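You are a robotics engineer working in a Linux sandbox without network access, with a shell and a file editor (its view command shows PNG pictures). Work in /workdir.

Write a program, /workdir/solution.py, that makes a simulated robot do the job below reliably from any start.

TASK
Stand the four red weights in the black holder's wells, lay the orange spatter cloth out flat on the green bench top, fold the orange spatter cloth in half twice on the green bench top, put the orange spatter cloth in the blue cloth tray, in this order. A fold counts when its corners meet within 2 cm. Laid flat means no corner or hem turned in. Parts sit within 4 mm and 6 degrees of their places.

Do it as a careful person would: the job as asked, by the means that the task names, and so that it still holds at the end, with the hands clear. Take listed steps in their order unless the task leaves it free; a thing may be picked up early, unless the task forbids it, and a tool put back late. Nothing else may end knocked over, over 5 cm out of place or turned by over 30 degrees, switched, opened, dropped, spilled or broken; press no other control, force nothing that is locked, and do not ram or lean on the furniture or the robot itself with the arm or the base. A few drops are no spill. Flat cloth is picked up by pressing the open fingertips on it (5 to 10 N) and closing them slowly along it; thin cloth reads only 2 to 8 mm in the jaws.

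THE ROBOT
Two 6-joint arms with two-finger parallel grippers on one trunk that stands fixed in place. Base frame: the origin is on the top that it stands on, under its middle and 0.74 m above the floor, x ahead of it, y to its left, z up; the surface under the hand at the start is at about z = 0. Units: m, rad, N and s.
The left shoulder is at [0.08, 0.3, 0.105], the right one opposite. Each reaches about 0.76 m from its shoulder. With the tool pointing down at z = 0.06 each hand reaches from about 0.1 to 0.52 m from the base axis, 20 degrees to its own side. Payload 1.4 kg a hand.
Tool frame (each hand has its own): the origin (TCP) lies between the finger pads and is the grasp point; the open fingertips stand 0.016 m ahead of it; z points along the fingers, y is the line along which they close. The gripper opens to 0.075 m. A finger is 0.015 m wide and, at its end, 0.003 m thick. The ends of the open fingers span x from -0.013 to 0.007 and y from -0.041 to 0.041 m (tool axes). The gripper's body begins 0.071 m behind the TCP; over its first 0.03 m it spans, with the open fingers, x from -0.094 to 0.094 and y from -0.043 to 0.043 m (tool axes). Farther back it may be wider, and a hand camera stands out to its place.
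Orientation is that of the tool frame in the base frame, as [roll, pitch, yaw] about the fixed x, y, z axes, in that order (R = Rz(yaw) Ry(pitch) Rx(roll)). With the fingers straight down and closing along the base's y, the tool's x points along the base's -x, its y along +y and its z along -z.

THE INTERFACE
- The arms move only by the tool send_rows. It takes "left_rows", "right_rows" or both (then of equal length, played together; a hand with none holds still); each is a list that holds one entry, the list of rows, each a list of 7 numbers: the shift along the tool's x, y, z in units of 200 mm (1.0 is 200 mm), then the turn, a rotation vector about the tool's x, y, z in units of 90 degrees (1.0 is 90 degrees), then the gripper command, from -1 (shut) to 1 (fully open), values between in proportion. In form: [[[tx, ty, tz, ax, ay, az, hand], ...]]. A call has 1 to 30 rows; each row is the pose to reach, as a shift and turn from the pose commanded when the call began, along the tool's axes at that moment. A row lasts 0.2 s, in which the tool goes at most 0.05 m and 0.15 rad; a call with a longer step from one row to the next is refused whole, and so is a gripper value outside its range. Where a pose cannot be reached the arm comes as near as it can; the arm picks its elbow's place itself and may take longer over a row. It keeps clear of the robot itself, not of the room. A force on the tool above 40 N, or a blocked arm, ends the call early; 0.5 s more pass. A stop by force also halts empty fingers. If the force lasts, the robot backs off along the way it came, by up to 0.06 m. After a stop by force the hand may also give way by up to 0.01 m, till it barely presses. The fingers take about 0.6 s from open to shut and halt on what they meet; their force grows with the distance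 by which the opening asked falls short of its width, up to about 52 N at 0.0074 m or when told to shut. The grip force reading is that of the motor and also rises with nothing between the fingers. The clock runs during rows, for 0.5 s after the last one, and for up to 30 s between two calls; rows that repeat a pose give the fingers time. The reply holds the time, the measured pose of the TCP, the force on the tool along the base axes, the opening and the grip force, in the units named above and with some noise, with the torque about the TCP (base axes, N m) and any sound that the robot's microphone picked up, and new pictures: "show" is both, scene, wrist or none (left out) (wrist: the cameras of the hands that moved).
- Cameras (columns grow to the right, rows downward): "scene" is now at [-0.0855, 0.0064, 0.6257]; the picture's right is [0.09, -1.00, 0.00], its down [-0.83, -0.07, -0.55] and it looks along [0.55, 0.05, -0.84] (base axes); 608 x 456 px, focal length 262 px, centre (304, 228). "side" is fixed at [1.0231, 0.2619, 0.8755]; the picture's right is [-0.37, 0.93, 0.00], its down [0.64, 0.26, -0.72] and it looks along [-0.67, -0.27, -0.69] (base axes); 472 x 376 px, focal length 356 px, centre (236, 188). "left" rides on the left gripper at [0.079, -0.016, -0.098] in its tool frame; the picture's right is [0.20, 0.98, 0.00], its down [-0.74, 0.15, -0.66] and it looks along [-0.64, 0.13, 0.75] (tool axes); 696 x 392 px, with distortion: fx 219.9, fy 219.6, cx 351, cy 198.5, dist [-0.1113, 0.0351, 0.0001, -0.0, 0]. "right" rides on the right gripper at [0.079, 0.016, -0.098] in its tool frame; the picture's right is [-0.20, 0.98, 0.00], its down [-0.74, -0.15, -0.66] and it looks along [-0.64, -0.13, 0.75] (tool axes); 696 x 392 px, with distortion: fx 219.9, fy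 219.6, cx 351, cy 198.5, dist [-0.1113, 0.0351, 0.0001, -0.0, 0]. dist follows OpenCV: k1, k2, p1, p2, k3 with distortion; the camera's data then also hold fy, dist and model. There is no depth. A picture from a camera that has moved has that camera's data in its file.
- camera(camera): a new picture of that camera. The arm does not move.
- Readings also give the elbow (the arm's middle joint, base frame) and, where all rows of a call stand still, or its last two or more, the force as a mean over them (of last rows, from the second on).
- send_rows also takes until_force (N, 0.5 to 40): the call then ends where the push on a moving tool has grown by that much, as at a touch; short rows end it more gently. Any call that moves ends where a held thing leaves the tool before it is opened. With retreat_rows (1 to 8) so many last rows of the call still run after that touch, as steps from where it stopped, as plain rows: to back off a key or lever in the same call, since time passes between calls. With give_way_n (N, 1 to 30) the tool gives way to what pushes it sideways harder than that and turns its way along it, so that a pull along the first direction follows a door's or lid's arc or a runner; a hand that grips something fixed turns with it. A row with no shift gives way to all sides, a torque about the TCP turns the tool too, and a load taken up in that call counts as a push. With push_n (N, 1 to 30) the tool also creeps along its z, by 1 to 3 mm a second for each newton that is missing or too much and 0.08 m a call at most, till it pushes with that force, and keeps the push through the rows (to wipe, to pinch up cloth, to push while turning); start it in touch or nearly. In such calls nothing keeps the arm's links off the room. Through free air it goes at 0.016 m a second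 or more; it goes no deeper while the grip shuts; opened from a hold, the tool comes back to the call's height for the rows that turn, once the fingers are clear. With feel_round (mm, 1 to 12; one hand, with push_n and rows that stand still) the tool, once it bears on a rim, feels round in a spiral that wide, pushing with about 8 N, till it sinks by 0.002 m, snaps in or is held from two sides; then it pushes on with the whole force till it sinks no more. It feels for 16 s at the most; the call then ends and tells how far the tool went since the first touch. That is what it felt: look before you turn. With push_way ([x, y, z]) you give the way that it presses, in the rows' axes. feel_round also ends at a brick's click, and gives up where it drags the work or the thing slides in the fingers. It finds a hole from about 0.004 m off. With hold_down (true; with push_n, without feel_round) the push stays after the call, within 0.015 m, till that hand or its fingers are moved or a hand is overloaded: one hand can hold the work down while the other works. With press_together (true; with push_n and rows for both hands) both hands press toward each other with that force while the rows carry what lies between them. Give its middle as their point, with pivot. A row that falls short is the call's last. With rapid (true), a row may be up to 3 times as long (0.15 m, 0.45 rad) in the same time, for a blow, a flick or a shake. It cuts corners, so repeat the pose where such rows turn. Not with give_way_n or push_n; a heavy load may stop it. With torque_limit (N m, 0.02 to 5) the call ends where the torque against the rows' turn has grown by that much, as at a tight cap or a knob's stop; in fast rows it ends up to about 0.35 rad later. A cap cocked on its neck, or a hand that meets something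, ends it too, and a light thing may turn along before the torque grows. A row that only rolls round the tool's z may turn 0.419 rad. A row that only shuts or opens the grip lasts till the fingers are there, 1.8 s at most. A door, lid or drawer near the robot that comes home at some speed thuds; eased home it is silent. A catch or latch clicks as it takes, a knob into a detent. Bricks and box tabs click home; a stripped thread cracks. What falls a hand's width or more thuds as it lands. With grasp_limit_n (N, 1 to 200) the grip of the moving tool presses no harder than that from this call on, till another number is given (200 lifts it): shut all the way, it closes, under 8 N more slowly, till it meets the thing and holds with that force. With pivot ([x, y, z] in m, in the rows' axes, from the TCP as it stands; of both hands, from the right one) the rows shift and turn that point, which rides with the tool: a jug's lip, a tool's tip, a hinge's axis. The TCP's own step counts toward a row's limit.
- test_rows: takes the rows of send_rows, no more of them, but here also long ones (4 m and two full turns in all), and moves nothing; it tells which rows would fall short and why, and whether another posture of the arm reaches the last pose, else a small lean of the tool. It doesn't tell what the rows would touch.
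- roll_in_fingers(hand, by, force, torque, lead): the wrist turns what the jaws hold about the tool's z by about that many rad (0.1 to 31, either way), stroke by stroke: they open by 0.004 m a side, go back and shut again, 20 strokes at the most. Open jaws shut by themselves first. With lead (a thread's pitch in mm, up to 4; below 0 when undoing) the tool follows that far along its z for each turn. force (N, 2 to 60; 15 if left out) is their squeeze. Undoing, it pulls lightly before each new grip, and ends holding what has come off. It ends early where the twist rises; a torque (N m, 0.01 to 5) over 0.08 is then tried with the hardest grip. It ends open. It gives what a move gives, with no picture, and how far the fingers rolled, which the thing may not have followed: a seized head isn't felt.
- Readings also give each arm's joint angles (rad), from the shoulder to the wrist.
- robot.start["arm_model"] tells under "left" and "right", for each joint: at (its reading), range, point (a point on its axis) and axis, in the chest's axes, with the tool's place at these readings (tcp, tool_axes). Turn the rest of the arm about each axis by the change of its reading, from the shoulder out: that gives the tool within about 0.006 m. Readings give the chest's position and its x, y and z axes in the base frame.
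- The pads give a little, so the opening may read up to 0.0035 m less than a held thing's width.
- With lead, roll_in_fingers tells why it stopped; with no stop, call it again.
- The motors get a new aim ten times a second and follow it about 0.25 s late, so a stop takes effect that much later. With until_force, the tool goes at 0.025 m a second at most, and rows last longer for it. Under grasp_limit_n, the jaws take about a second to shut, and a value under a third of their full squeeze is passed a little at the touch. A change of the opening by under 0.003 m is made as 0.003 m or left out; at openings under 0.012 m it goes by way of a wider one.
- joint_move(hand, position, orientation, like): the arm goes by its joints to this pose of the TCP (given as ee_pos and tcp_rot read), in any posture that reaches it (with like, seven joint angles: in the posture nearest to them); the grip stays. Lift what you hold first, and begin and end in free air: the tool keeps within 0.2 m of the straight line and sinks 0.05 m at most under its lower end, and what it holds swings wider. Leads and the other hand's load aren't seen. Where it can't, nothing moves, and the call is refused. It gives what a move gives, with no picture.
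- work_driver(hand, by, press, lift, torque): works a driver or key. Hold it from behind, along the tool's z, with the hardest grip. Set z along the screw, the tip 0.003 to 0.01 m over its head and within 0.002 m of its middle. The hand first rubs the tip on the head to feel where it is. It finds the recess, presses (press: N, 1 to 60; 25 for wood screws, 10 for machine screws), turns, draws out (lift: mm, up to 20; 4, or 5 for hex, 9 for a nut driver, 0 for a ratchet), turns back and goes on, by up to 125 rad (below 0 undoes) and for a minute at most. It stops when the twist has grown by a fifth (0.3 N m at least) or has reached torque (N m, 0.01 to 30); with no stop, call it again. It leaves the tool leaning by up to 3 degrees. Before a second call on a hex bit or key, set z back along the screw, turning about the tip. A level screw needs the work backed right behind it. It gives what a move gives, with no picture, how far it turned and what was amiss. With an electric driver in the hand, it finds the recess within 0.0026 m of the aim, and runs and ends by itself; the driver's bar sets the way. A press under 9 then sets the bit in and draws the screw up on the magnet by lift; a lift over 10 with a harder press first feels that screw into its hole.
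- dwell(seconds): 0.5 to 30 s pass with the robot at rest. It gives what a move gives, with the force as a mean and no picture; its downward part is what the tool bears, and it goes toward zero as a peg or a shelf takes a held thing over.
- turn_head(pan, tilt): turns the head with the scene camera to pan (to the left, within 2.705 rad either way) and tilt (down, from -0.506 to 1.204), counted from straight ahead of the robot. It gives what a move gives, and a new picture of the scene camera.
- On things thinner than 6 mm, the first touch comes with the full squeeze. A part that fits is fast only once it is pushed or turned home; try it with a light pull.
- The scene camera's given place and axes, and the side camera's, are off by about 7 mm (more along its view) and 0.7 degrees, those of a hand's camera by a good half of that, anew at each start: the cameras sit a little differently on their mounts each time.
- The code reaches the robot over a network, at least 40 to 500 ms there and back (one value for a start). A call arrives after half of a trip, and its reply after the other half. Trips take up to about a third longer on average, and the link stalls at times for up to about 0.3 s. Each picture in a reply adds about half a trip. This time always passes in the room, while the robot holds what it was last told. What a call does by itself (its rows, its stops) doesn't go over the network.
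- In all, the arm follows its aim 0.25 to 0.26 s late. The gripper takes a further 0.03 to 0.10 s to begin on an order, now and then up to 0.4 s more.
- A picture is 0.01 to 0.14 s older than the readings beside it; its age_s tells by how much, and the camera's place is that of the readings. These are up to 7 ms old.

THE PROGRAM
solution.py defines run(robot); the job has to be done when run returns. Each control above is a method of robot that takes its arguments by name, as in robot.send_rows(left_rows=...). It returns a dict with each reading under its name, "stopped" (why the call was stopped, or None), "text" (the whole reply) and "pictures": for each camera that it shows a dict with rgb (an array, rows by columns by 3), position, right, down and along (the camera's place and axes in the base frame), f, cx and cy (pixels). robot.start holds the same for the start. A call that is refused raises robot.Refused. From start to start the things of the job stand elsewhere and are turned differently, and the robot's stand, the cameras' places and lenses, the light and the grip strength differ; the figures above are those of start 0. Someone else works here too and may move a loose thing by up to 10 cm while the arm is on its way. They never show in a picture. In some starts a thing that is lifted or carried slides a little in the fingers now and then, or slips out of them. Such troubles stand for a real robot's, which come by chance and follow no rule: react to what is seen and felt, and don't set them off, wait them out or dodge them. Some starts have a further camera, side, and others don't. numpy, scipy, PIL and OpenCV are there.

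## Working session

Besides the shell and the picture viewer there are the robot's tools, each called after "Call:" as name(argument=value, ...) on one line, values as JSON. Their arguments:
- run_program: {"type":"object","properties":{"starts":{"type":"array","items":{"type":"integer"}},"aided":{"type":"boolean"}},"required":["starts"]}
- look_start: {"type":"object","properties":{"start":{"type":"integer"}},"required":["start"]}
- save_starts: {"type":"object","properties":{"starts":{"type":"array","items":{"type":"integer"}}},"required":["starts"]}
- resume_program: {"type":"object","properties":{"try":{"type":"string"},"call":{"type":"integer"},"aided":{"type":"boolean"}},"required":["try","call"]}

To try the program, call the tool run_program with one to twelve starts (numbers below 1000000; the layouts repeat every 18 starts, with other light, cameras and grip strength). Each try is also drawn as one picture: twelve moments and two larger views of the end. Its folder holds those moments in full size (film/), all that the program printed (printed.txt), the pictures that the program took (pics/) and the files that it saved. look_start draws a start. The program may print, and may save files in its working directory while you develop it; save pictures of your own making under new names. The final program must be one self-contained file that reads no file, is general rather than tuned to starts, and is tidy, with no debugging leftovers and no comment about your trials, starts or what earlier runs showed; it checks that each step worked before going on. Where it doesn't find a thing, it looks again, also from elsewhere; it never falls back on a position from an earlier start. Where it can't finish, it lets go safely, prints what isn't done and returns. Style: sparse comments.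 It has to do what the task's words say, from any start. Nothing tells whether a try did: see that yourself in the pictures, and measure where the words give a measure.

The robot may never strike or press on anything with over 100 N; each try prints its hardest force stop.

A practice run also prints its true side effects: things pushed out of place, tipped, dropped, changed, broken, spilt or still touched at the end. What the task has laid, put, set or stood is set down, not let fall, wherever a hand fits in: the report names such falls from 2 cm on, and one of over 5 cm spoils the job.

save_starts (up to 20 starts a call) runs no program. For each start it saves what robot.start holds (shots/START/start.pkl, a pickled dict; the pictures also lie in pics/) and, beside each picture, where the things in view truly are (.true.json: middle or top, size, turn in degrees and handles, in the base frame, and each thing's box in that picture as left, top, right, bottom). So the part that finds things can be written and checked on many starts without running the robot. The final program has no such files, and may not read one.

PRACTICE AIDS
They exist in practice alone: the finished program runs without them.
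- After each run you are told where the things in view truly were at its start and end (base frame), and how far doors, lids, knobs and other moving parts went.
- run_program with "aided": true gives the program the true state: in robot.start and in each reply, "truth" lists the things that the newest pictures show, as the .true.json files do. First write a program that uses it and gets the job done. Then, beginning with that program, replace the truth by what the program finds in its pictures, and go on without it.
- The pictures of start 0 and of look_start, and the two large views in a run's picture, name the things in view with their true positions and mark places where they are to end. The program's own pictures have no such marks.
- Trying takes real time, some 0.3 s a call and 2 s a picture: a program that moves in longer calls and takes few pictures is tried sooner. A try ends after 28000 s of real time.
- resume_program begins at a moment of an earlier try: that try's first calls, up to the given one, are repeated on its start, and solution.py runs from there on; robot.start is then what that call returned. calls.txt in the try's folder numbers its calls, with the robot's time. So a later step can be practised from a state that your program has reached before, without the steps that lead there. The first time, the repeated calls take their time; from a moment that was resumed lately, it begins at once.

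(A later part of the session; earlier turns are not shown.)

View /workdir/view/a.png

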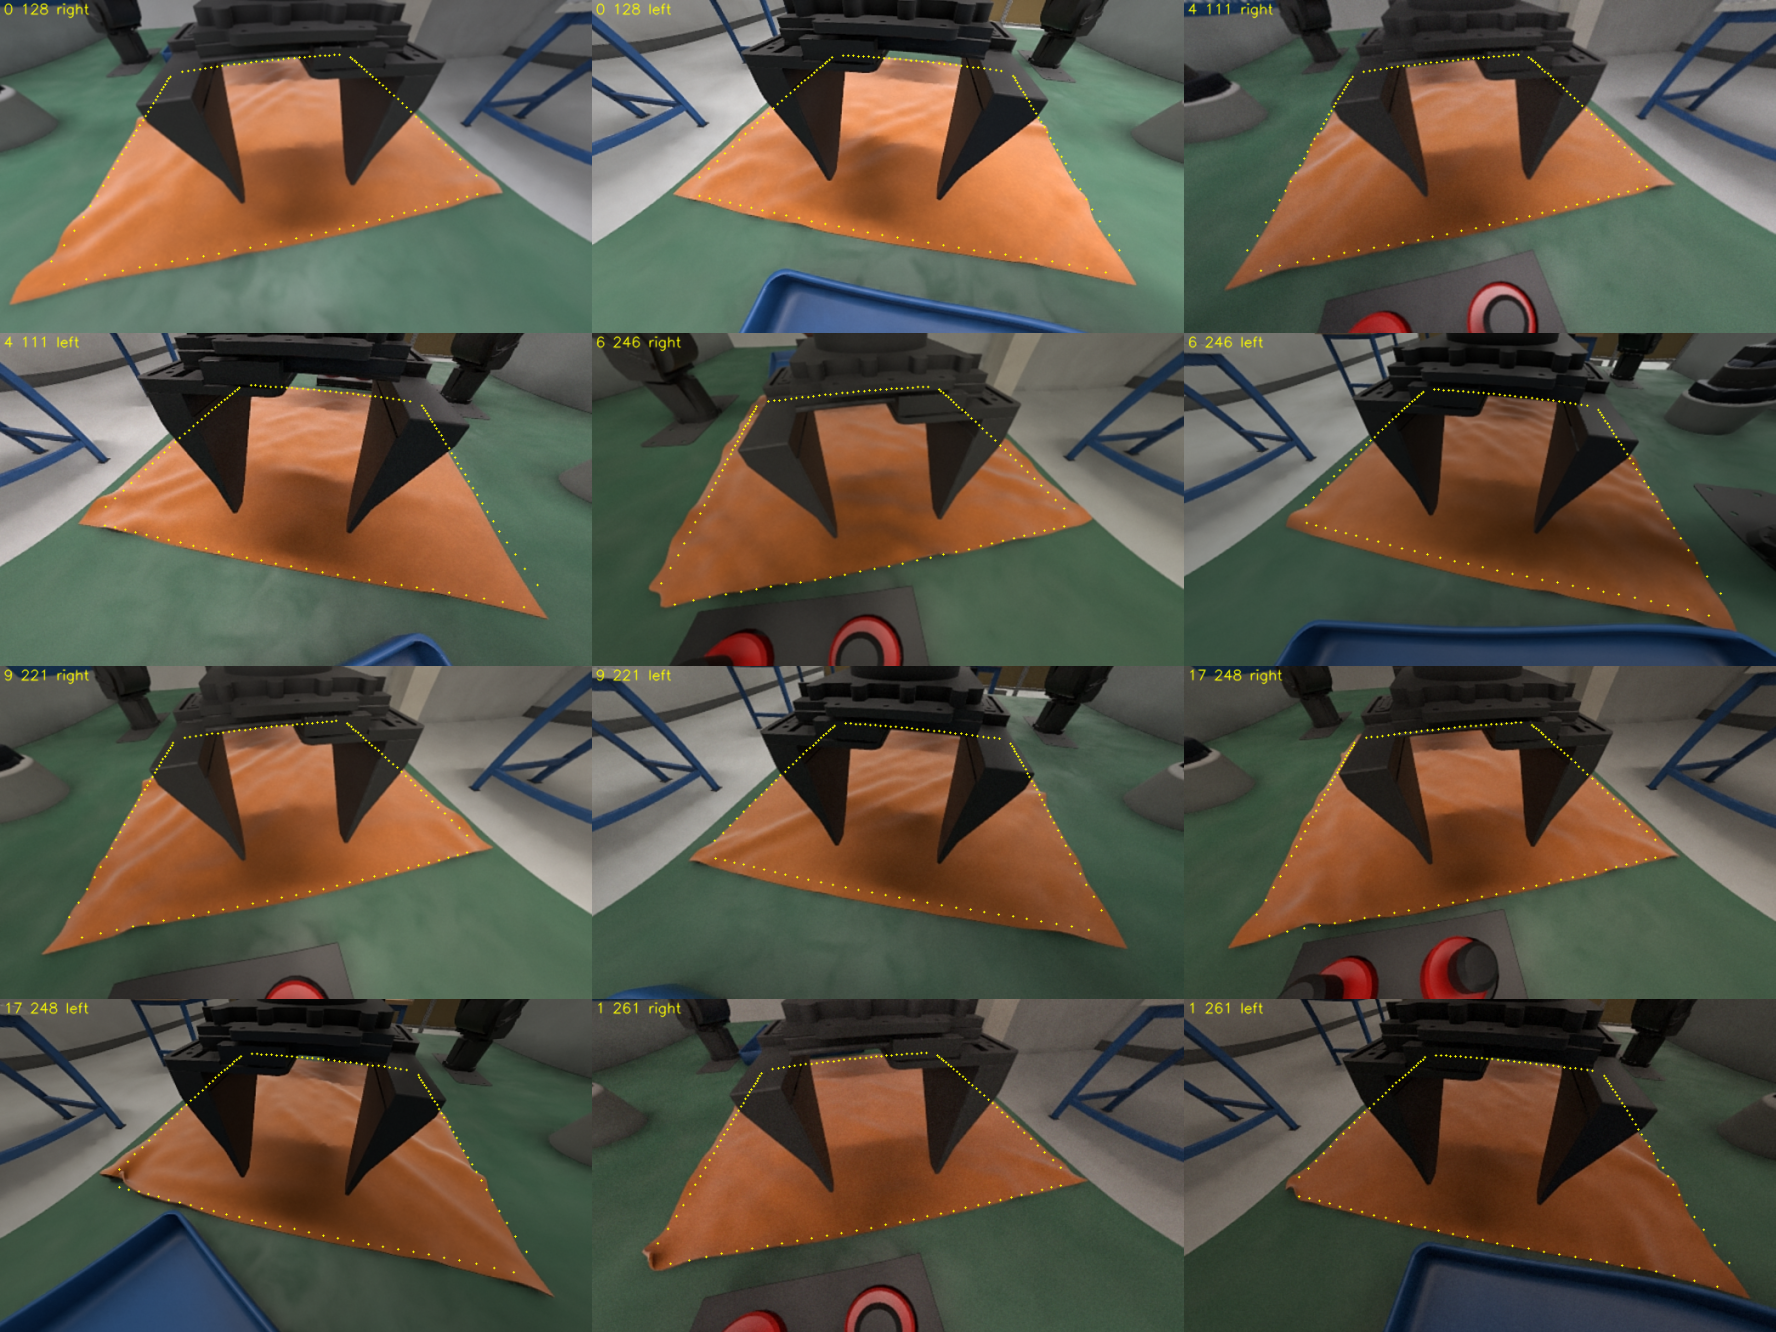

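```bash
cd /workdir && awk '{n=substr($1,2)+0} n>=145&&n<=159' runs/032_start4/dbg.txt | cut -c1-170; awk '{n=substr($1,2)+0} n>=259&&n<=274' runs/032_start1/dbg.txt | grep -v held | cut -c1-170; grep -h "REACH\|STOPPED" runs/032*/dbg.txt -H | sed 's/.*_start//; s/.dbg.txt//; s/(the readings.*//; s/the commanded.*//' | cut -c1-150
```

```text
[145 367]   fit [ 0.3092 -0.361   0.0039] [80]
[145 367]   fit [0.3248 0.3649 0.5128] [78]
[145 367]    TRUE [[0.155, -0.257, 0.001], [0.569, -0.266, 0.003], [0.582, 0.146, 0.001], [0.17, 0.148, 0.001]] 0.98 gaps [405 412 412 414 575 587]
[145 367]   fit [ 0.1519 -0.2563  0.5634 -0.2644  0.5769  0.1437  0.1649  0.1459] [117]
[145 367]    SHEET c [ 0.3643 -0.0578] yaw -0.02 d [0.4116 0.412 ] w [0.4083 0.4024] flaw 0.0111 area 0.972
[145 367] > shift [<<run_path>.Sheet object at 0x7f06842a5d00> [ 0.358  -0.0578] 0 0.02] 
[145 367] < shift False
[145 367] > fold_once [<<run_path>.Sheet object at 0x7f06842a5d00>] 
[147 376]   fit [-0.0404 -0.0108 -0.0212  0.0001  0.0126 -0.0083 -0.0001  0.0001] [35]
[147 376]   fit [-0.0094  0.0083 -0.0003 -0.0022  0.0056 -0.0013 -0.      0.    ] [35]
[147 376] > strip_place [] 
[147 376] < strip_place [[ 0.335  -0.0728] 0]
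[147 376]    PINCH left [0.3667 0.1286] facing 1 head -1.59 z [ 0.  0. -1.] [0.44  0.443 0.216 0.198]
[147 376]    PINCH right [ 0.3563 -0.2463] facing 1 head 1.55 z [ 0.  0. -1.] [0.202 0.214 0.453 0.436]
[152 385]    held [('left', 0.0022), ('right', 0.0023)]
[153 388]    held [('left', 0.0022), ('right', 0.0023)]
[153 388] > lay_fold [0.385 [ 0.335  -0.0738] 0] 
[154 392]    held [('left', 0.0022), ('right', 0.0023)]
[155 398]    held [('left', 0.0022), ('right', 0.0023)]
[159 407]   fit [ 0.3091 -0.3611  0.0033] [61]
[159 407]   fit [0.3247 0.3649 0.5128] [78]
[159 407]    TRUE [[0.425, -0.278, 0.002], [0.455, -0.273, 0.003], [0.453, 0.142, 0.001], [0.422, 0.135, 0.001]] 0.55 gaps [ 30  32 409 413 415 421]
[159 407]   fit [ 0.2328 -0.278   0.4534 -0.2768  0.4515  0.1397  0.2328  0.1398] [120]
[159 407]    SHEET c [ 0.3426 -0.0688] yaw 0.00 d [0.2206 0.2187] w [0.4165 0.4178] flaw 0.0093 area 0.532
[159 407] > fold_again [<<run_path>.Sheet object at 0x7f06842a5260> left 0.4] 
[259 646]   fit [ 0.3096 -0.3111  0.0019] [80]
[259 646]   fit [0.2633 0.3522 0.0213] [61]
[259 646]    TRUE [[0.584, -0.211, 0.008], [0.185, -0.198, 0.014], [0.167, 0.201, 0.001], [0.574, 0.196, 0.006]] 0.98 gaps [399 400 407 407 554 586]
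[259 646]   fit [ 0.168  -0.2091  0.5782 -0.2106  0.5767  0.1993  0.1666  0.1992] [119]
[259 646]    SHEET c [ 0.3724 -0.0053] yaw 0.00 d [0.4103 0.4102] w [0.4099 0.4084] flaw 0.0157 area 0.989
[259 646] > shift [<<run_path>.Sheet object at 0x7fef39f0c380> [ 0.36   -0.0154] 0 0.02] 
[259 646] < shift False
[259 646] > fold_once [<<run_path>.Sheet object at 0x7fef39f0c380>] 
[261 654]   fit [ 0.0016  0.0019 -0.0087 -0.0037  0.0006  0.0008  0.0012 -0.0012] [41]
[261 654]   fit [ 0.0127 -0.0037  0.0011 -0.0027 -0.0023  0.0087  0.0001  0.    ] [36]
[261 654] > strip_place [] 
[261 654] < strip_place [[ 0.335  -0.0154] 0]
[261 654]    PINCH left [0.3758 0.183 ] facing 1 head -1.57 z [ 0.  0. -1.] [0.446 0.426 0.21  0.199]
[261 654]    PINCH right [ 0.3694 -0.1972] facing 1 head 1.57 z [ 0.  0. -1.] [0.215 0.184 0.447 0.443]
[268 667] > lay_fold [0.3902 [ 0.335  -0.0172] 0] 
[274 692]   fit [ 0.3095 -0.3111  0.0025] [78]
[274 692]   fit [0.2633 0.352  0.0232] [62]
[274 692]    TRUE [[0.447, -0.223, 0.007], [0.43, -0.228, 0.001], [0.444, 0.185, 0.001], [0.433, 0.187, 0.008]] 0.5 gaps [ 13  19 408 410 413 415]
[274 692]   fit [ 0.2465 -0.2245  0.4451 -0.2278  0.4427  0.191   0.2369  0.1912] [113]
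[274 692]    SHEET c [ 0.3428 -0.0175] yaw 0.01 d [0.1986 0.2059] w [0.4189 0.4157] flaw 0.0098 area 0.499
[274 692] > fold_again [<<run_path>.Sheet object at 0x7fef3a5c7750> left 0.2] 
1:[300 767] REACH left  row 5 (row 5: the arm would meet the other arm; short by 0.024 m and 0.0 rad)
1:[301 767] REACH left  row 1 (row 1: the arm would meet the other arm; short by 0.007 m and 0.017 rad)
1:[302 768] REACH left  row 1 (row 1: the arm would meet the other arm; short by 0.007 m and 0.017 rad)
17:[59 157] REACH left  row 7 (row 7: the arm would meet the robot's body; short by 0.003 m and 0.017 rad)
17:[60 158] REACH left  row 1 (row 1: the arm would meet the robot's body; short by 0.005 m and 0.017 rad)
17:[61 159] REACH left  row 1 (row 1: the arm would meet the robot's body; short by 0.007 m and 0.017 rad)
17:[62 160] REACH left  row 1 (row 1: the arm would meet the robot's body; short by 0.007 m and 0.017 rad)
2:[102 255] REACH right row 1 (row 1: the arm can't take that pose from this posture; short by 0.0 m and 0.052 rad)
2:[248 638] STOPPED stopped in row 3 (left hand): the force on the tool passed its limit at 40 N 
3:[155 438] STOPPED stopped in row 5 (right hand): the force on the tool passed its limit at 40 N 
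3:[167 474] REACH left  row 5 (row 5: the arm would meet the robot's body; short by 0.017 m and 0.035 rad)
5:[56 153] REACH left  row 1 (row 1: the arm would meet the robot's body; short by 0.038 m and 0.017 rad)
5:[68 183] REACH left  row 1 (row 1: the arm would meet the robot's body; short by 0.04 m and 0.017 rad)
5:[80 212] STOPPED stopped in row 3 (left hand): the force on the tool passed its limit at 40 N 
5:[133 353] STOPPED stopped in row 8 (right hand): the force on the tool passed its limit at 40 N 
5:[168 473] REACH left  row 21 (row 21: the arm would meet the other arm; short by 0.009 m and 0.035 rad)
5:[169 475] REACH left  row 1 (row 1: the arm would meet the other arm; short by 0.008 m and 0.017 rad)
5:[170 476] REACH left  row 1 (row 1: the arm would meet the other arm; short by 0.008 m and 0.017 rad)
5:[171 477] REACH left  row 1 (row 1: the arm would meet the other arm; short by 0.009 m and 0.017 rad)
5:[173 479] REACH left  row 1 (row 1: the arm would meet the other arm; short by 0.004 m and 0.0 rad)
5:[187 515] REACH right row 1 (row 1: the arm can't take that pose from this posture; short by 0.0 m and 0.052 rad)
5:[203 566] REACH left  row 5 (row 5: the arm would meet the robot's body; short by 0.008 m and 0.017 rad)
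5:[204 567] REACH left  row 1 (row 1: the arm would meet the robot's body; short by 0.016 m and 0.017 rad)
5:[205 569] REACH left  row 1 (row 1: the arm would meet the robot's body; short by 0.008 m and 0.017 rad)
5:[206 570] REACH left  row 1 (row 1: the arm would meet the robot's body; short by 0.009 m and 0.017 rad)
6:[205 544] STOPPED stopped in row 3 (right hand): the force on the tool passed its limit at 40 N 
6:[214 569] STOPPED stopped in row 25 (left hand): the arm was blocked (arm near the robot's body); 
7:[161 408] REACH right row 1 (row 1: the arm can't take that pose from this posture; short by 0.0 m and 0.087 rad)
7:[206 518] STOPPED stopped in row 9 (left hand): the force on the tool passed its limit at 40 N 
7:[317 811] STOPPED stopped in row 10 (right hand): the force on the tool passed its limit at 40 N 
7:[340 865] REACH left  row 1 (row 1: the arm can't take that pose from this posture; short by 0.0 m and 0.07 rad)
8:[89 214] STOPPED stopped in row 4 (right hand): the held thing left the tool; 
8:[132 325] STOPPED stopped in row 21 (left hand): the arm was blocked; 
8:[205 504] STOPPED stopped in row 3 (right hand): the force on the tool passed its limit at 40 N 
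8:[240 594] REACH right row 1 (row 1: the arm can't take that pose from this posture; short by 0.0 m and 0.052 rad)
8:[261 642] STOPPED stopped in row 21 (left hand): the arm was blocked; 
```

```bash
cd /workdir && wc -l src/*.py dev/*.py && cat src/1_core.py
```

```text
   350 src/1_core.py
   220 src/2_vision.py
    66 src/2_vision_cloth.py
   156 src/3_setup.py
   223 src/4_weights.py
   164 src/5_hands.py
   371 src/6_cloth.py
    22 src/7_main.py
    14 dev/_state.py
    53 dev/chain.py
   188 dev/cl.py
    58 dev/debug.py
    69 dev/e_all.py
    19 dev/e_c1.py
    23 dev/e_c10.py
    27 dev/e_c11.py
    23 dev/e_c12.py
    15 dev/e_c2.py
    29 dev/e_c3.py
    17 dev/e_c4.py
    24 dev/e_c5.py
    21 dev/e_c6.py
    15 dev/e_c7.py
    20 dev/e_c8.py
    31 dev/e_c9.py
    18 dev/e_cal.py
    20 dev/e_map.py
    24 dev/e_map2.py
     8 dev/e_w.py
     8 dev/ed.py
    34 dev/kin.py
    97 dev/l.py
    21 dev/lay.py
    63 dev/lib0.py
    12 dev/mont.py
    15 dev/mt.py
    60 dev/off.py
    31 dev/resume.py
  1572 dev/sol.py
    26 dev/sum.py
    22 dev/t1.py
     9 dev/t10.py
    39 dev/t2.py
    10 dev/t3.py
    17 dev/t4.py
    10 dev/t5.py
    16 dev/t6.py
    22 dev/t7.py
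    18 dev/t8.py
    15 dev/t9.py
    23 dev/t_col.py
    13 dev/t_corner.py
    17 dev/t_disc.py
    22 dev/t_fake.py
    12 dev/t_grip.py
    16 dev/t_hand.py
    13 dev/t_heaps.py
    26 dev/t_hover.py
    19 dev/t_off.py
    44 dev/t_plan.py
    15 dev/t_seen.py
     9 dev/t_sheet.py
    13 dev/t_tips.py
    24 dev/trace.py
    13 dev/truths.py
    43 dev/vis0.py
  4727 total
"""Stands the weights in the holder, then spreads the cloth, folds it twice and lays it in the tray."""
import itertools
from collections import namedtuple

import cv2
import numpy as np
from scipy.ndimage import map_coordinates
from scipy.optimize import least_squares
from scipy.spatial.transform import Rotation

UP = np.array([0., 0., 1.])
TIP = .016
OPEN = .075


class Unfinished(Exception):
    pass


class Stopped(Exception):
    pass


# ---------------------------------------------------------------- geometry

def turn(vector):
    return cv2.Rodrigues(np.asarray(vector, float))[0]


def turn_of(R):
    return Rotation.from_matrix(R).as_rotvec()


def norm(v):
    return np.linalg.norm(v, axis=-1)


def unit(v):
    return v / np.maximum(norm(v), 1e-12)[..., None]


def bearing(v):
    return np.arctan2(v[1], v[0])


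def towards(angle):
    return np.array([np.cos(angle), np.sin(angle)])


def across(v):
    return np.stack([-v[..., 1], v[..., 0]], -1)


def wrap(angle):
    return (angle + np.pi) % (2 * np.pi) - np.pi


def at(xy, z):
    return np.array([xy[0], xy[1], z])


def tool(heading, lean=0., roll=0.):
    """Fingers down, leaning towards the heading and closing across it, then rolled about themselves."""
    return turn(UP * heading) @ turn([0, -lean, 0]) @ np.diag([-1., 1., -1.]) @ turn(-UP * roll)


def square(centre, yaw, size):
    """Corners of a rectangle, anticlockwise from the near right one."""
    return centre[:2] + np.array([[-1, -1], [1, -1], [1, 1], [-1, 1]]) * np.divide(size, 2) @ turn(UP * yaw)[:2, :2].T


def outside(pose, size, points):
    """How far points lie outside a square."""
    return np.abs((points - pose[:2]) @ turn(UP * pose[2])[:2, :2]).max(-1) - size / 2


def gap_to_path(points, a, b):
    share = np.clip((points - a) @ (b - a) / max((b - a) @ (b - a), 1e-9), 0, 1)
    return norm(points - a - share[:, None] * (b - a)).min(initial=1.)


# ---------------------------------------------------------------- arms

Step = namedtuple('Step', 'p R jaw press rows pace', defaults=(None, None, None, None, 1, .04))


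class Arm:
    """Kinematics of one arm, with the calibrated difference between its readings and the truth."""
    JOINTS = [0, 1, 3, 4, 5, 6]
    STIFFNESS = np.array([80., 80., 80., 20., 10., 10.])
    SAG = np.array([0., -.002, .002, -.002, 0., 0.])
    LAG, LAG_PER_REACH = np.array([.005, .004, .015, .017, .009, .01]), np.array([0., .04, 0., 0., 0., 0.])

    def __init__(self, name, start):
        model, chest = start['arm_model'][name], np.array(start['chest position'])
        self.name, self.side = name, 1 if name == 'left' else -1
        self.home = np.array(model['at'])[self.JOINTS]
        self.low, self.high = np.array(model['range'])[self.JOINTS].T
        self.low[2] = .42
        self.points = np.array(model['point'])[self.JOINTS] + chest
        self.axes = unit(np.array(model['axis'])[self.JOINTS])
        self.tcp = np.array(model['tcp']) + chest
        self.tcp_axes = Rotation.from_matrix(np.array(model['tool_axes']).T).as_matrix()
        self.base = self.points[0, :2]
        self.home_jacobian = self.chain(self.posture(at(self.base + [.34, 0], .1)))[2][:3]
        self.error = np.zeros(9)
        self.way = np.zeros(6)
        self.jaw, self.press = OPEN, 0.
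        self.obstacles = []
        self.read(start)
        self.rebase()
        camera = start['pictures'][name]
        p, R = self.reading
        self.lens_turn = Rotation.from_matrix(np.array([camera[k] for k in ('right', 'down', 'along')]) @ R).as_matrix()
        self.lens_place = R.T @ (camera['position'] - p)

    def posture(self, p):
        return np.array([bearing(p[:2] - self.base) * self.axes[0, 2], .4, 1.45, 1.2, 1.57, 0.])

    def links(self, q):
        R, t, points, axes = np.eye(3), np.zeros(3), [], []
        for axis, point, angle in zip(self.axes, self.points, q - self.home):
            points.append(R @ point + t)
            axes.append(R @ axis)
            Q = turn(axis * angle)
            t, R = t + R @ (point - Q @ point), R @ Q
        return np.array(points), np.array(axes), R @ self.tcp + t, R @ self.tcp_axes

    def chain(self, q):
        points, axes, p, R = self.links(q)
        return p, R, np.vstack([np.cross(axes, p - points).T, axes.T])

    def true(self, q, error=None):
        error = self.error if error is None else error
        p, R, J = self.chain(q + error[:6])
        return p + error[6:9] - self.home_jacobian @ error[:6], R, J

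    def solve(self, p, R, q=None, margin=.07, model=None):
        """Joint readings that put the tool at a pose, or as near as they can, and the miss."""
        q = self.posture(p) if q is None else q
        low, high = self.low + margin, self.high - margin
        for _ in range(25):
            now, axes, J = (model or self.true)(q)
            miss = np.r_[p - now, .1 * turn_of(R @ axes.T)]
            if norm(miss) < 5e-5:
                break
            J[3:] *= .1
            pull = J.T @ miss
            J[:, ((q <= low) & (pull < 0)) | ((q >= high) & (pull > 0))] = 0
            change = J.T @ np.linalg.solve(J @ J.T + 2e-5 * np.eye(6), miss)
            q = np.clip(q + change / max(1., 2 * np.abs(change).max()), low, high)
            if norm(change) < 1e-4:
                break
        return q, norm(miss)

    def has_room(self, p, R):
        """Whether the wrist and the camera keep off the head's pole, the arm's base and the things on the bench."""
        lens, wrist = p + R @ self.lens_place, p - .1 * R[:, 2]
        if min(norm(lens[:2]), norm((p - .185 * R[:, 2])[:2])) < .085:
            return False
        if any(lens[2] < height + .03 and outside(pose, size, lens[:2]) < .02 for pose, size, height in self.obstacles):
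            return False
        return p[2] > .2 or norm(lens[:2] - self.base) > .1 and norm(wrist[:2] - self.base) > .115

    def reaches(self, p, R):
        return self.has_room(p, R) and self.solve(p, R)[1] < 5e-4

    def heading(self, p):
        return bearing(p[:2] - self.base)

    def least_lean(self, points, heading=None, start=0., roll=0.):
        for lean in np.arange(start, 1.9, .07):
            if all(self.reaches(p, tool(self.heading(p) if heading is None else heading, lean, roll)) for p in points):
                return lean
        return None

    def read(self, reply):
        self.reading = (np.array(reply[self.name + '_ee_pos']),
                        Rotation.from_euler('xyz', reply[self.name + '_tcp_rot']).as_matrix())
        angles = np.array(reply[self.name + '_joint angles'])[self.JOINTS]
        self.q = self.solve(*self.reading, angles, -.1, self.chain)[0]
        self.width = reply[self.name + '_width']
        self.force = np.array(reply.get(self.name + '_mean force', reply[self.name + '_contact_force']))

    def rebase(self):
        self.aim, self.goal_q, self.press = self.reading, self.q, 0.

    @property
    def pose(self):
        return self.true(self.q)[:2]

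    @property
    def goal(self):
        return self.true(self.goal_q)[:2]

    def command(self, p, R, press):
        """The pose to ask for, so that the soft joints come to rest at p, R and press down."""
        q = self.solve(p, R, self.goal_q, .03)[0]
        self.way = np.clip(self.way + (q - self.goal_q) / .003, -1, 1)
        self.goal_q, self.press = q, press
        bend = -press * self.chain(q)[2][2] / self.STIFFNESS
        lag = self.LAG + self.LAG_PER_REACH * norm(p[:2] - self.base)
        return self.chain(np.clip(q + self.SAG + lag * self.way + bend, self.low, self.high))[:2]


class Rig:
    """Both arms and the cameras; moves are given in true base coordinates."""

    def __init__(self, robot):
        self.robot = robot
        self.left, self.right = self.arms = [Arm(name, robot.start) for name in ('left', 'right')]
        self.scene_error = np.zeros(6)
        self.views = {}

    def call(self, name, **arguments):
        try:
            reply = getattr(self.robot, name)(**arguments)
        except self.robot.Refused as refusal:
            raise Stopped(str(refusal))
        for arm in self.arms:
            if arm.name + '_ee_pos' in reply:
                arm.read(reply)
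        self.views = {arm: View(reply['pictures'][arm.name], arm) for arm in self.arms
                      if arm.name in reply.get('pictures', {})}
        return reply

    def look(self, arm=None):
        picture = self.call('camera', camera=arm.name if arm else 'scene')['pictures']
        return self.views[arm] if arm else View(picture['scene']).corrected(self.scene_error)

    def anchor(self, arm, p, R):
        """A move by the joints, after which the commanded pose is known again."""
        q = arm.solve(p, R)[0]
        aim = arm.chain(q)[:2]
        self.call('joint_move', hand=arm.name, position=aim[0].tolist(),
                  orientation=Rotation.from_matrix(aim[1]).as_euler('xyz').tolist(),
                  like=np.insert(q, 2, 0.).tolist())
        arm.aim, arm.goal_q, arm.press = aim, q, 0.

    def move(self, plans, look=False, rest=1, rapid=False):
        """Plays one list of steps for each arm, together."""
        tracks = {arm: [] for arm in plans}
        for steps in zip(*plans.values()):
            legs, count = [], 1
            for arm, step in zip(plans, steps):
                p, R = arm.goal
                shift = np.zeros(3) if step.p is None else step.p - p
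                twist = np.zeros(3) if step.R is None else turn_of(step.R @ R.T)
                legs.append((arm, step, p, R, shift, twist, arm.jaw, arm.press))
                count = max(count, step.rows, int(np.ceil(max(norm(shift) / step.pace, norm(twist) / (.36 if rapid else .12)))))
            for arm, step, p, R, shift, twist, jaw, press in legs:
                arm.jaw = jaw if step.jaw is None else step.jaw
                end = press if step.press is None else step.press
                for share in np.arange(1, count + 1) / count:
                    pose = arm.command(p + share * shift, turn(share * twist) @ R, press + share * (end - press))
                    tracks[arm].append((*pose, jaw + share * (arm.jaw - jaw) if step.rows > 1 else arm.jaw))
        self.play(tracks, look, rest, rapid)

    def go(self, arm, *steps, **options):
        self.move({arm: steps}, **options)
        return self.views.get(arm)

    def play(self, tracks, look, rest, rapid):
        rows, last = [], [arm.aim for arm in tracks]
        for row in zip(*tracks.values()):
            twists = [turn_of(new[1] @ old[1].T) for old, new in zip(last, row)]
            parts = int(max(max(norm(new[0] - old[0]) / .049, norm(twist) / .148)
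                            for old, new, twist in zip(last, row, twists)) / (3 if rapid else 1)) + 1
            rows += [[(old[0] + share * (new[0] - old[0]), turn(share * twist) @ old[1], new[2])
                      for old, new, twist in zip(last, row, twists)] for share in np.arange(1, parts + 1) / parts]
            last = row
        rows += rows[-1:] * rest
        while rows:
            count = 1
            while count < min(30, len(rows)) and all(
                    norm(turn_of(arm.aim[1].T @ row[1])) < 2.9 for arm, row in zip(tracks, rows[count])):
                count += 1
            batch, rows, arguments = rows[:count], rows[count:], {'rapid': True} if rapid else {}
            for i, arm in enumerate(tracks):
                p, R = arm.aim
                arguments[arm.name + '_rows'] = [[
                    [*(R.T @ (row[i][0] - p) / .2).tolist(), *(turn_of(R.T @ row[i][1]) / (np.pi / 2)).tolist(),
                     float(np.clip(2 * row[i][2] / OPEN - 1, -1, 1))] for row in batch]]
            reply = self.call('send_rows', show='wrist' if look and not rows else 'none', **arguments)
            for i, arm in enumerate(tracks):
                arm.aim = batch[-1][i][:2]
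            self.check(reply, tracks)

    @staticmethod
    def check(reply, arms):
        reason = reply['stopped'] or next((key for key in reply if 'out of reach' in key), None)
        if reason:
            for arm in arms:
                arm.rebase()
            raise Stopped(reason)

    def grip(self, arms, jaws, force):
        """Works the fingers alone; a new force makes shut fingers squeeze afresh."""
        rows = [[[0.] * 6 + [2 * jaw / OPEN - 1] for jaw in jaws]]
        for arm in arms:
            arm.jaw = jaws[-1]
        self.check(self.call('send_rows', show='none', grasp_limit_n=force, **{arm.name + '_rows': rows for arm in arms}), arms)

    def other(self, arm):
        return self.right if arm is self.left else self.left

    def park_step(self, arm, heading=1.45):
        heading *= arm.side
        return Step(at(arm.base + .28 * towards(heading), .14), tool(heading, .2), press=0.)

    def route(self, arm, p, R, height=.13):
        """Steps that rise, swing round the arm's base at a safe height and come down to a pose."""
        now, axes = arm.goal
        steps = []
        for share in (0, .25, .5, .75, 1):
            heading = arm.heading(now) + share * wrap(arm.heading(p) - arm.heading(now))
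            reach = norm(now[:2] - arm.base) * (1 - share) + norm(p[:2] - arm.base) * share
            point = at(arm.base + reach * towards(heading), max(height, now[2] + share * (p[2] - now[2])))
            ends = [turn(UP * (heading - arm.heading(x))) @ Q for x, Q in ((now, axes), (p, R))]
            rolls = [arm.solve(x, Q)[0][5] for x, Q in ((now, axes), (p, R))]
            spin = -arm.axes[5] @ arm.tcp_axes[:, 2] * (rolls[0] - rolls[1])
            twist = turn_of(ends[1] @ turn(-UP * spin) @ ends[0].T)
            Q = turn(share * twist) @ ends[0] @ turn(UP * spin * share)
            for lean in np.arange(0, .8, .1):
                leant = turn(lean * at(-across(towards(heading)), 0)) @ Q
                if arm.reaches(point, leant):
                    Q = leant
                    break
            steps.append(Step(point, Q, press=0.))
        return steps + [Step(p, R)]

    def park(self, *arms, heading=1.45):
        try:
            self.move({arm: self.route(arm, *self.park_step(arm, heading)[:2]) for arm in arms}, rest=0)
        except Stopped:
            for arm in arms:
                self.recover(arm)
                self.anchor(arm, *self.park_step(arm, heading)[:2])

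    def recover(self, arm, let_go=True):
        """Rises and takes a known pose, after a call that changed the commanded one."""
        for _ in range(3):
            arm.rebase()
            p = arm.goal[0]
            try:
                self.go(arm, Step(jaw=max(arm.jaw, .045) if let_go else None, rows=4), Step(at(p, max(p[2], .1))))
                break
            except Stopped:
                pass
        self.anchor(arm, *arm.goal)
```

```bash
cd /workdir && cat src/5_hands.py src/7_main.py
```

```text
# ---------------------------------------------------------------- handling cloth

class Hands:
    """Pinching, carrying and letting go of cloth. A grip's facing is 1 if the cloth lies ahead of the hand, else -1."""

    def __init__(self, rig):
        self.rig = rig
        self.facing, self.roll, self.lean = {}, {}, {}

    @staticmethod
    def holds(arm):
        return arm.jaw == 0 and arm.width > .0002

    @staticmethod
    def toe(R):
        """The lowest point of the fingers' ends, from the TCP."""
        return R @ [.001 - .006 * np.clip(R[2, 0] / .08, -1, 1), 0., TIP]

    def touching(self, point, R, height=0.):
        return at(point, height) - self.toe(R)

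    def can_touch(self, arm, point, R):
        return all(arm.reaches(self.touching(point, R, height), R) for height in (0., .04))

    def stance(self, arm, point, inward, slack=.6):
        """Cost, axes and facing of a hand with both fingertips on the bench, closing across the inward direction."""
        options = []
        for facing, off in itertools.product((1, -1), np.arange(-slack, slack + .01, .15)):
            heading = bearing(inward * facing) + off
            outward = np.cos(heading - arm.heading(point))
            if outward > -.4:
                options += [(abs(off) + .6 * abs(lean) + .1 * (1 - outward), heading, lean * np.sign(outward), facing)
                            for lean in np.arange(-.4, .75, .1)]
        for cost, heading, lean, facing in sorted(options):
            if self.can_touch(arm, point, tool(heading, lean)):
                return cost, tool(heading, lean), facing
        return np.inf, None, 0

    def upright(self, arm, point, heading):
        """The least leaning axes with which the fingertips touch a point."""
        for lean in sorted(np.arange(-.6, .75, .1), key=abs):
            if self.can_touch(arm, point, tool(heading, lean)):
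                return tool(heading, lean)
        raise Stopped('out of reach')

    @staticmethod
    def nearest_axes(arm, p, roll):
        """The tool's axes at p with the least lean and about this roll."""
        leans = np.arange(-.6, 1.9, .07)
        leans = leans[np.argsort(np.abs(leans - max(0., 3 * p[2] - .35) - .01))]
        for wanted in (roll, np.copysign(1.1, roll)):
            for lean in leans:
                R = tool(arm.heading(p), lean, wanted)
                if arm.reaches(p, R):
                    return R
        return tool(arm.heading(p), np.clip(3 * p[2] + .5, 0, 1.4), np.clip(roll, -1.4, 1.4))

    def hover(self, grips, height=.05):
        """Brings the open hands over their grips, each a point and the tool's axes; gives their pictures."""
        self.rig.move({arm: self.rig.route(arm, self.touching(point, R, height), R)[:-1]
                       + [Step(self.touching(point, R, height), R, OPEN)] for arm, (point, R) in grips.items()}, look=True)
        return self.rig.views

    def press_on(self, grips, jaw, press, tries):
        """Sets the fingertips down, and again where the joints' friction has left them off their aim."""
        aims, waiting = dict(grips), list(grips)
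        for attempt in range(tries):
            self.rig.move({arm: [Step(self.touching(*aims[arm], .014), aims[arm][1], jaw, 0.),
                                 Step(self.touching(*aims[arm]), pace=.007), Step(press=press, rows=2)] for arm in waiting})
            for arm in list(waiting):
                p, R = arm.pose
                miss = grips[arm][0] - (p + self.toe(R))[:2]
                if abs(miss @ R[:2, 1]) < .0045 / tries and norm(miss) < .012 / tries or attempt == tries - 1:
                    waiting.remove(arm)
                else:
                    aims[arm] = aims[arm][0] + miss, aims[arm][1]
            if not waiting:
                break
        return aims

    def pinch(self, grips, jaw=.042, press=8., tries=1, least=.0003):
        """Gathers a ridge of cloth between the pressed fingertips; too thin a ridge is smoothed out again."""
        rig = self.rig
        aims = self.press_on(grips, jaw, press, tries)
        for force in (40., 45.):
            try:
                rig.grip(grips, [0., 0.], force)
            except Stopped:
                rig.move({arm: [Step(self.touching(*aim), aim[1], 0., press), Step(rows=3)] for arm, aim in aims.items()})
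        if min(arm.width for arm in grips) < least:
            rig.grip(grips, [jaw / 2, jaw], 200.)
        rig.move({arm: [Step(press=0.), Step(self.touching(*aim, .025), pace=.012)] for arm, aim in aims.items()}, rest=0)
        for arm, (point, R) in grips.items():
            self.roll[arm] = wrap(bearing(-R[:, 0]) - arm.heading(point))
        self.confirm(grips)

    def confirm(self, arms):
        if not all(self.holds(arm) for arm in arms):
            raise Stopped('the cloth is not in the fingers')

    def carry(self, *legs, pace=.035, rest=0, rapid=False):
        """Each leg gives each arm a place, and the bearing in which the cloth leaves its fingers there, or None."""
        plans = {arm: [] for arm in legs[0]}
        for goals in legs:
            starts = {arm: (steps[-1].p if steps else arm.goal[0], self.roll[arm]) for arm, steps in plans.items()}
            shares = np.linspace(0, 1, 2 + int(max(norm(goals[arm][0] - starts[arm][0]) for arm in goals) / .07))[1:]
            for arm, (goal, body) in goals.items():
                start, roll = starts[arm]
                if body is not None:
                    self.roll[arm] = np.clip(wrap(body + (self.facing[arm] < 0) * np.pi - arm.heading(goal)), -1.6, 1.6)
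                path = [(start + share * (goal - start), roll + share * (self.roll[arm] - roll)) for share in shares]
                plans[arm] += [Step(p, self.nearest_axes(arm, p, roll), press=0., pace=pace) for p, roll in path]
        self.rig.move(plans, rest=rest, rapid=rapid)
        self.confirm(plans)

    def carry_both(self, path, y, span, behind=0., **options):
        """Takes two corners abreast along a path of x and z."""
        self.carry(*({arm: (np.array([x, y + arm.side * span / 2, z]), -arm.side * (np.pi / 2 + behind))
                      for arm in self.rig.arms} for x, z in path), **options)

    def stretch(self, x, y, z):
        """Draws the hands apart until the cloth holds them back; gives their distance."""
        left, right = self.rig.arms
        span = np.clip(norm(left.pose[0] - right.pose[0]) - .03, .2, .48)
        self.carry_both([(x, z)], y, span)
        while span < .58:
            span += .03
            self.carry_both([(x, z)], y, span, pace=.012, rest=1)
            if span - norm(left.pose[0] - right.pose[0]) > .017:
                break
        return norm(left.pose[0] - right.pose[0])

    def abreast(self, centre, yaw, span, tilt, pace=.03):
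        """Steps for two hands that hold a fold across the yaw, with their fingers tilted towards it."""
        steps, line = {}, -across(towards(yaw))
        changes = sorted(itertools.product(np.arange(-.8, .85, .1), np.arange(-.5, .55, .1)),
                         key=lambda change: abs(change[0]) + 1.5 * abs(change[1]))
        for arm in self.rig.arms:
            p, facing = np.array(centre) - at(arm.side * span / 2 * line, 0), self.facing[arm]
            options = [turn(at(line, 0) * (tilt + more)) @ tool(bearing(line * arm.side * facing), (self.lean[arm] + lean) * facing)
                       for more, lean in changes]
            steps[arm] = Step(p, next((R for R in options if arm.reaches(p, R)), options[0]), press=0., pace=pace)
        return steps

    def together(self, *steps, rest=0):
        self.rig.move({arm: [step[arm] for step in steps] for arm in self.rig.arms}, rest=rest)
        self.confirm(self.rig.arms)

    def let_go(self, *arms):
        self.rig.move({arm: [Step(jaw=.055, rows=4), Step(arm.goal[0] + .06 * UP - .02 * arm.goal[1][:, 2])] for arm in arms},
                      rest=0)

    def slide(self, strokes):
        """strokes: for each arm, the two points between which its shut fingers drag the cloth along the bench."""
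        plans = {}
        for arm, points in strokes.items():
            start, end = ((point, self.upright(arm, point, 0.)) for point in points)
            plans[arm] = self.rig.route(arm, self.touching(*start, .04), start[1]) + [
                Step(jaw=0.), Step(self.touching(*start), pace=.01), Step(press=5., rows=2),
                Step(self.touching(*end), end[1], pace=.012), Step(rows=2), Step(press=0.),
                Step(self.touching(*end, .04), pace=.02), Step(jaw=.02)]
        self.rig.move(plans, rest=0)


def run(robot):
    rig = Rig(robot)
    bench = Bench(rig)
    cloth = Cloth(rig, bench)
    left_to_do = ['stand the weights in the wells', 'spread the cloth, fold it twice and put it in the tray']
    try:
        bench.calibrate()
        weights = Weights(rig, bench)
        weights.stand_all()
        left_to_do.pop(0)
        cloth.put_away()
        left_to_do = ['stand the weights in the wells again']
        weights.stand_all()
        print('Done.')
    except (Unfinished, Stopped) as problem:
        print(f'Stopped: {problem}. Not done: {"; ".join(left_to_do)}.')
        try:
            cloth.set_down()
        except Stopped as problem:
            print(f'The hands could not be parked: {problem}.')
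```

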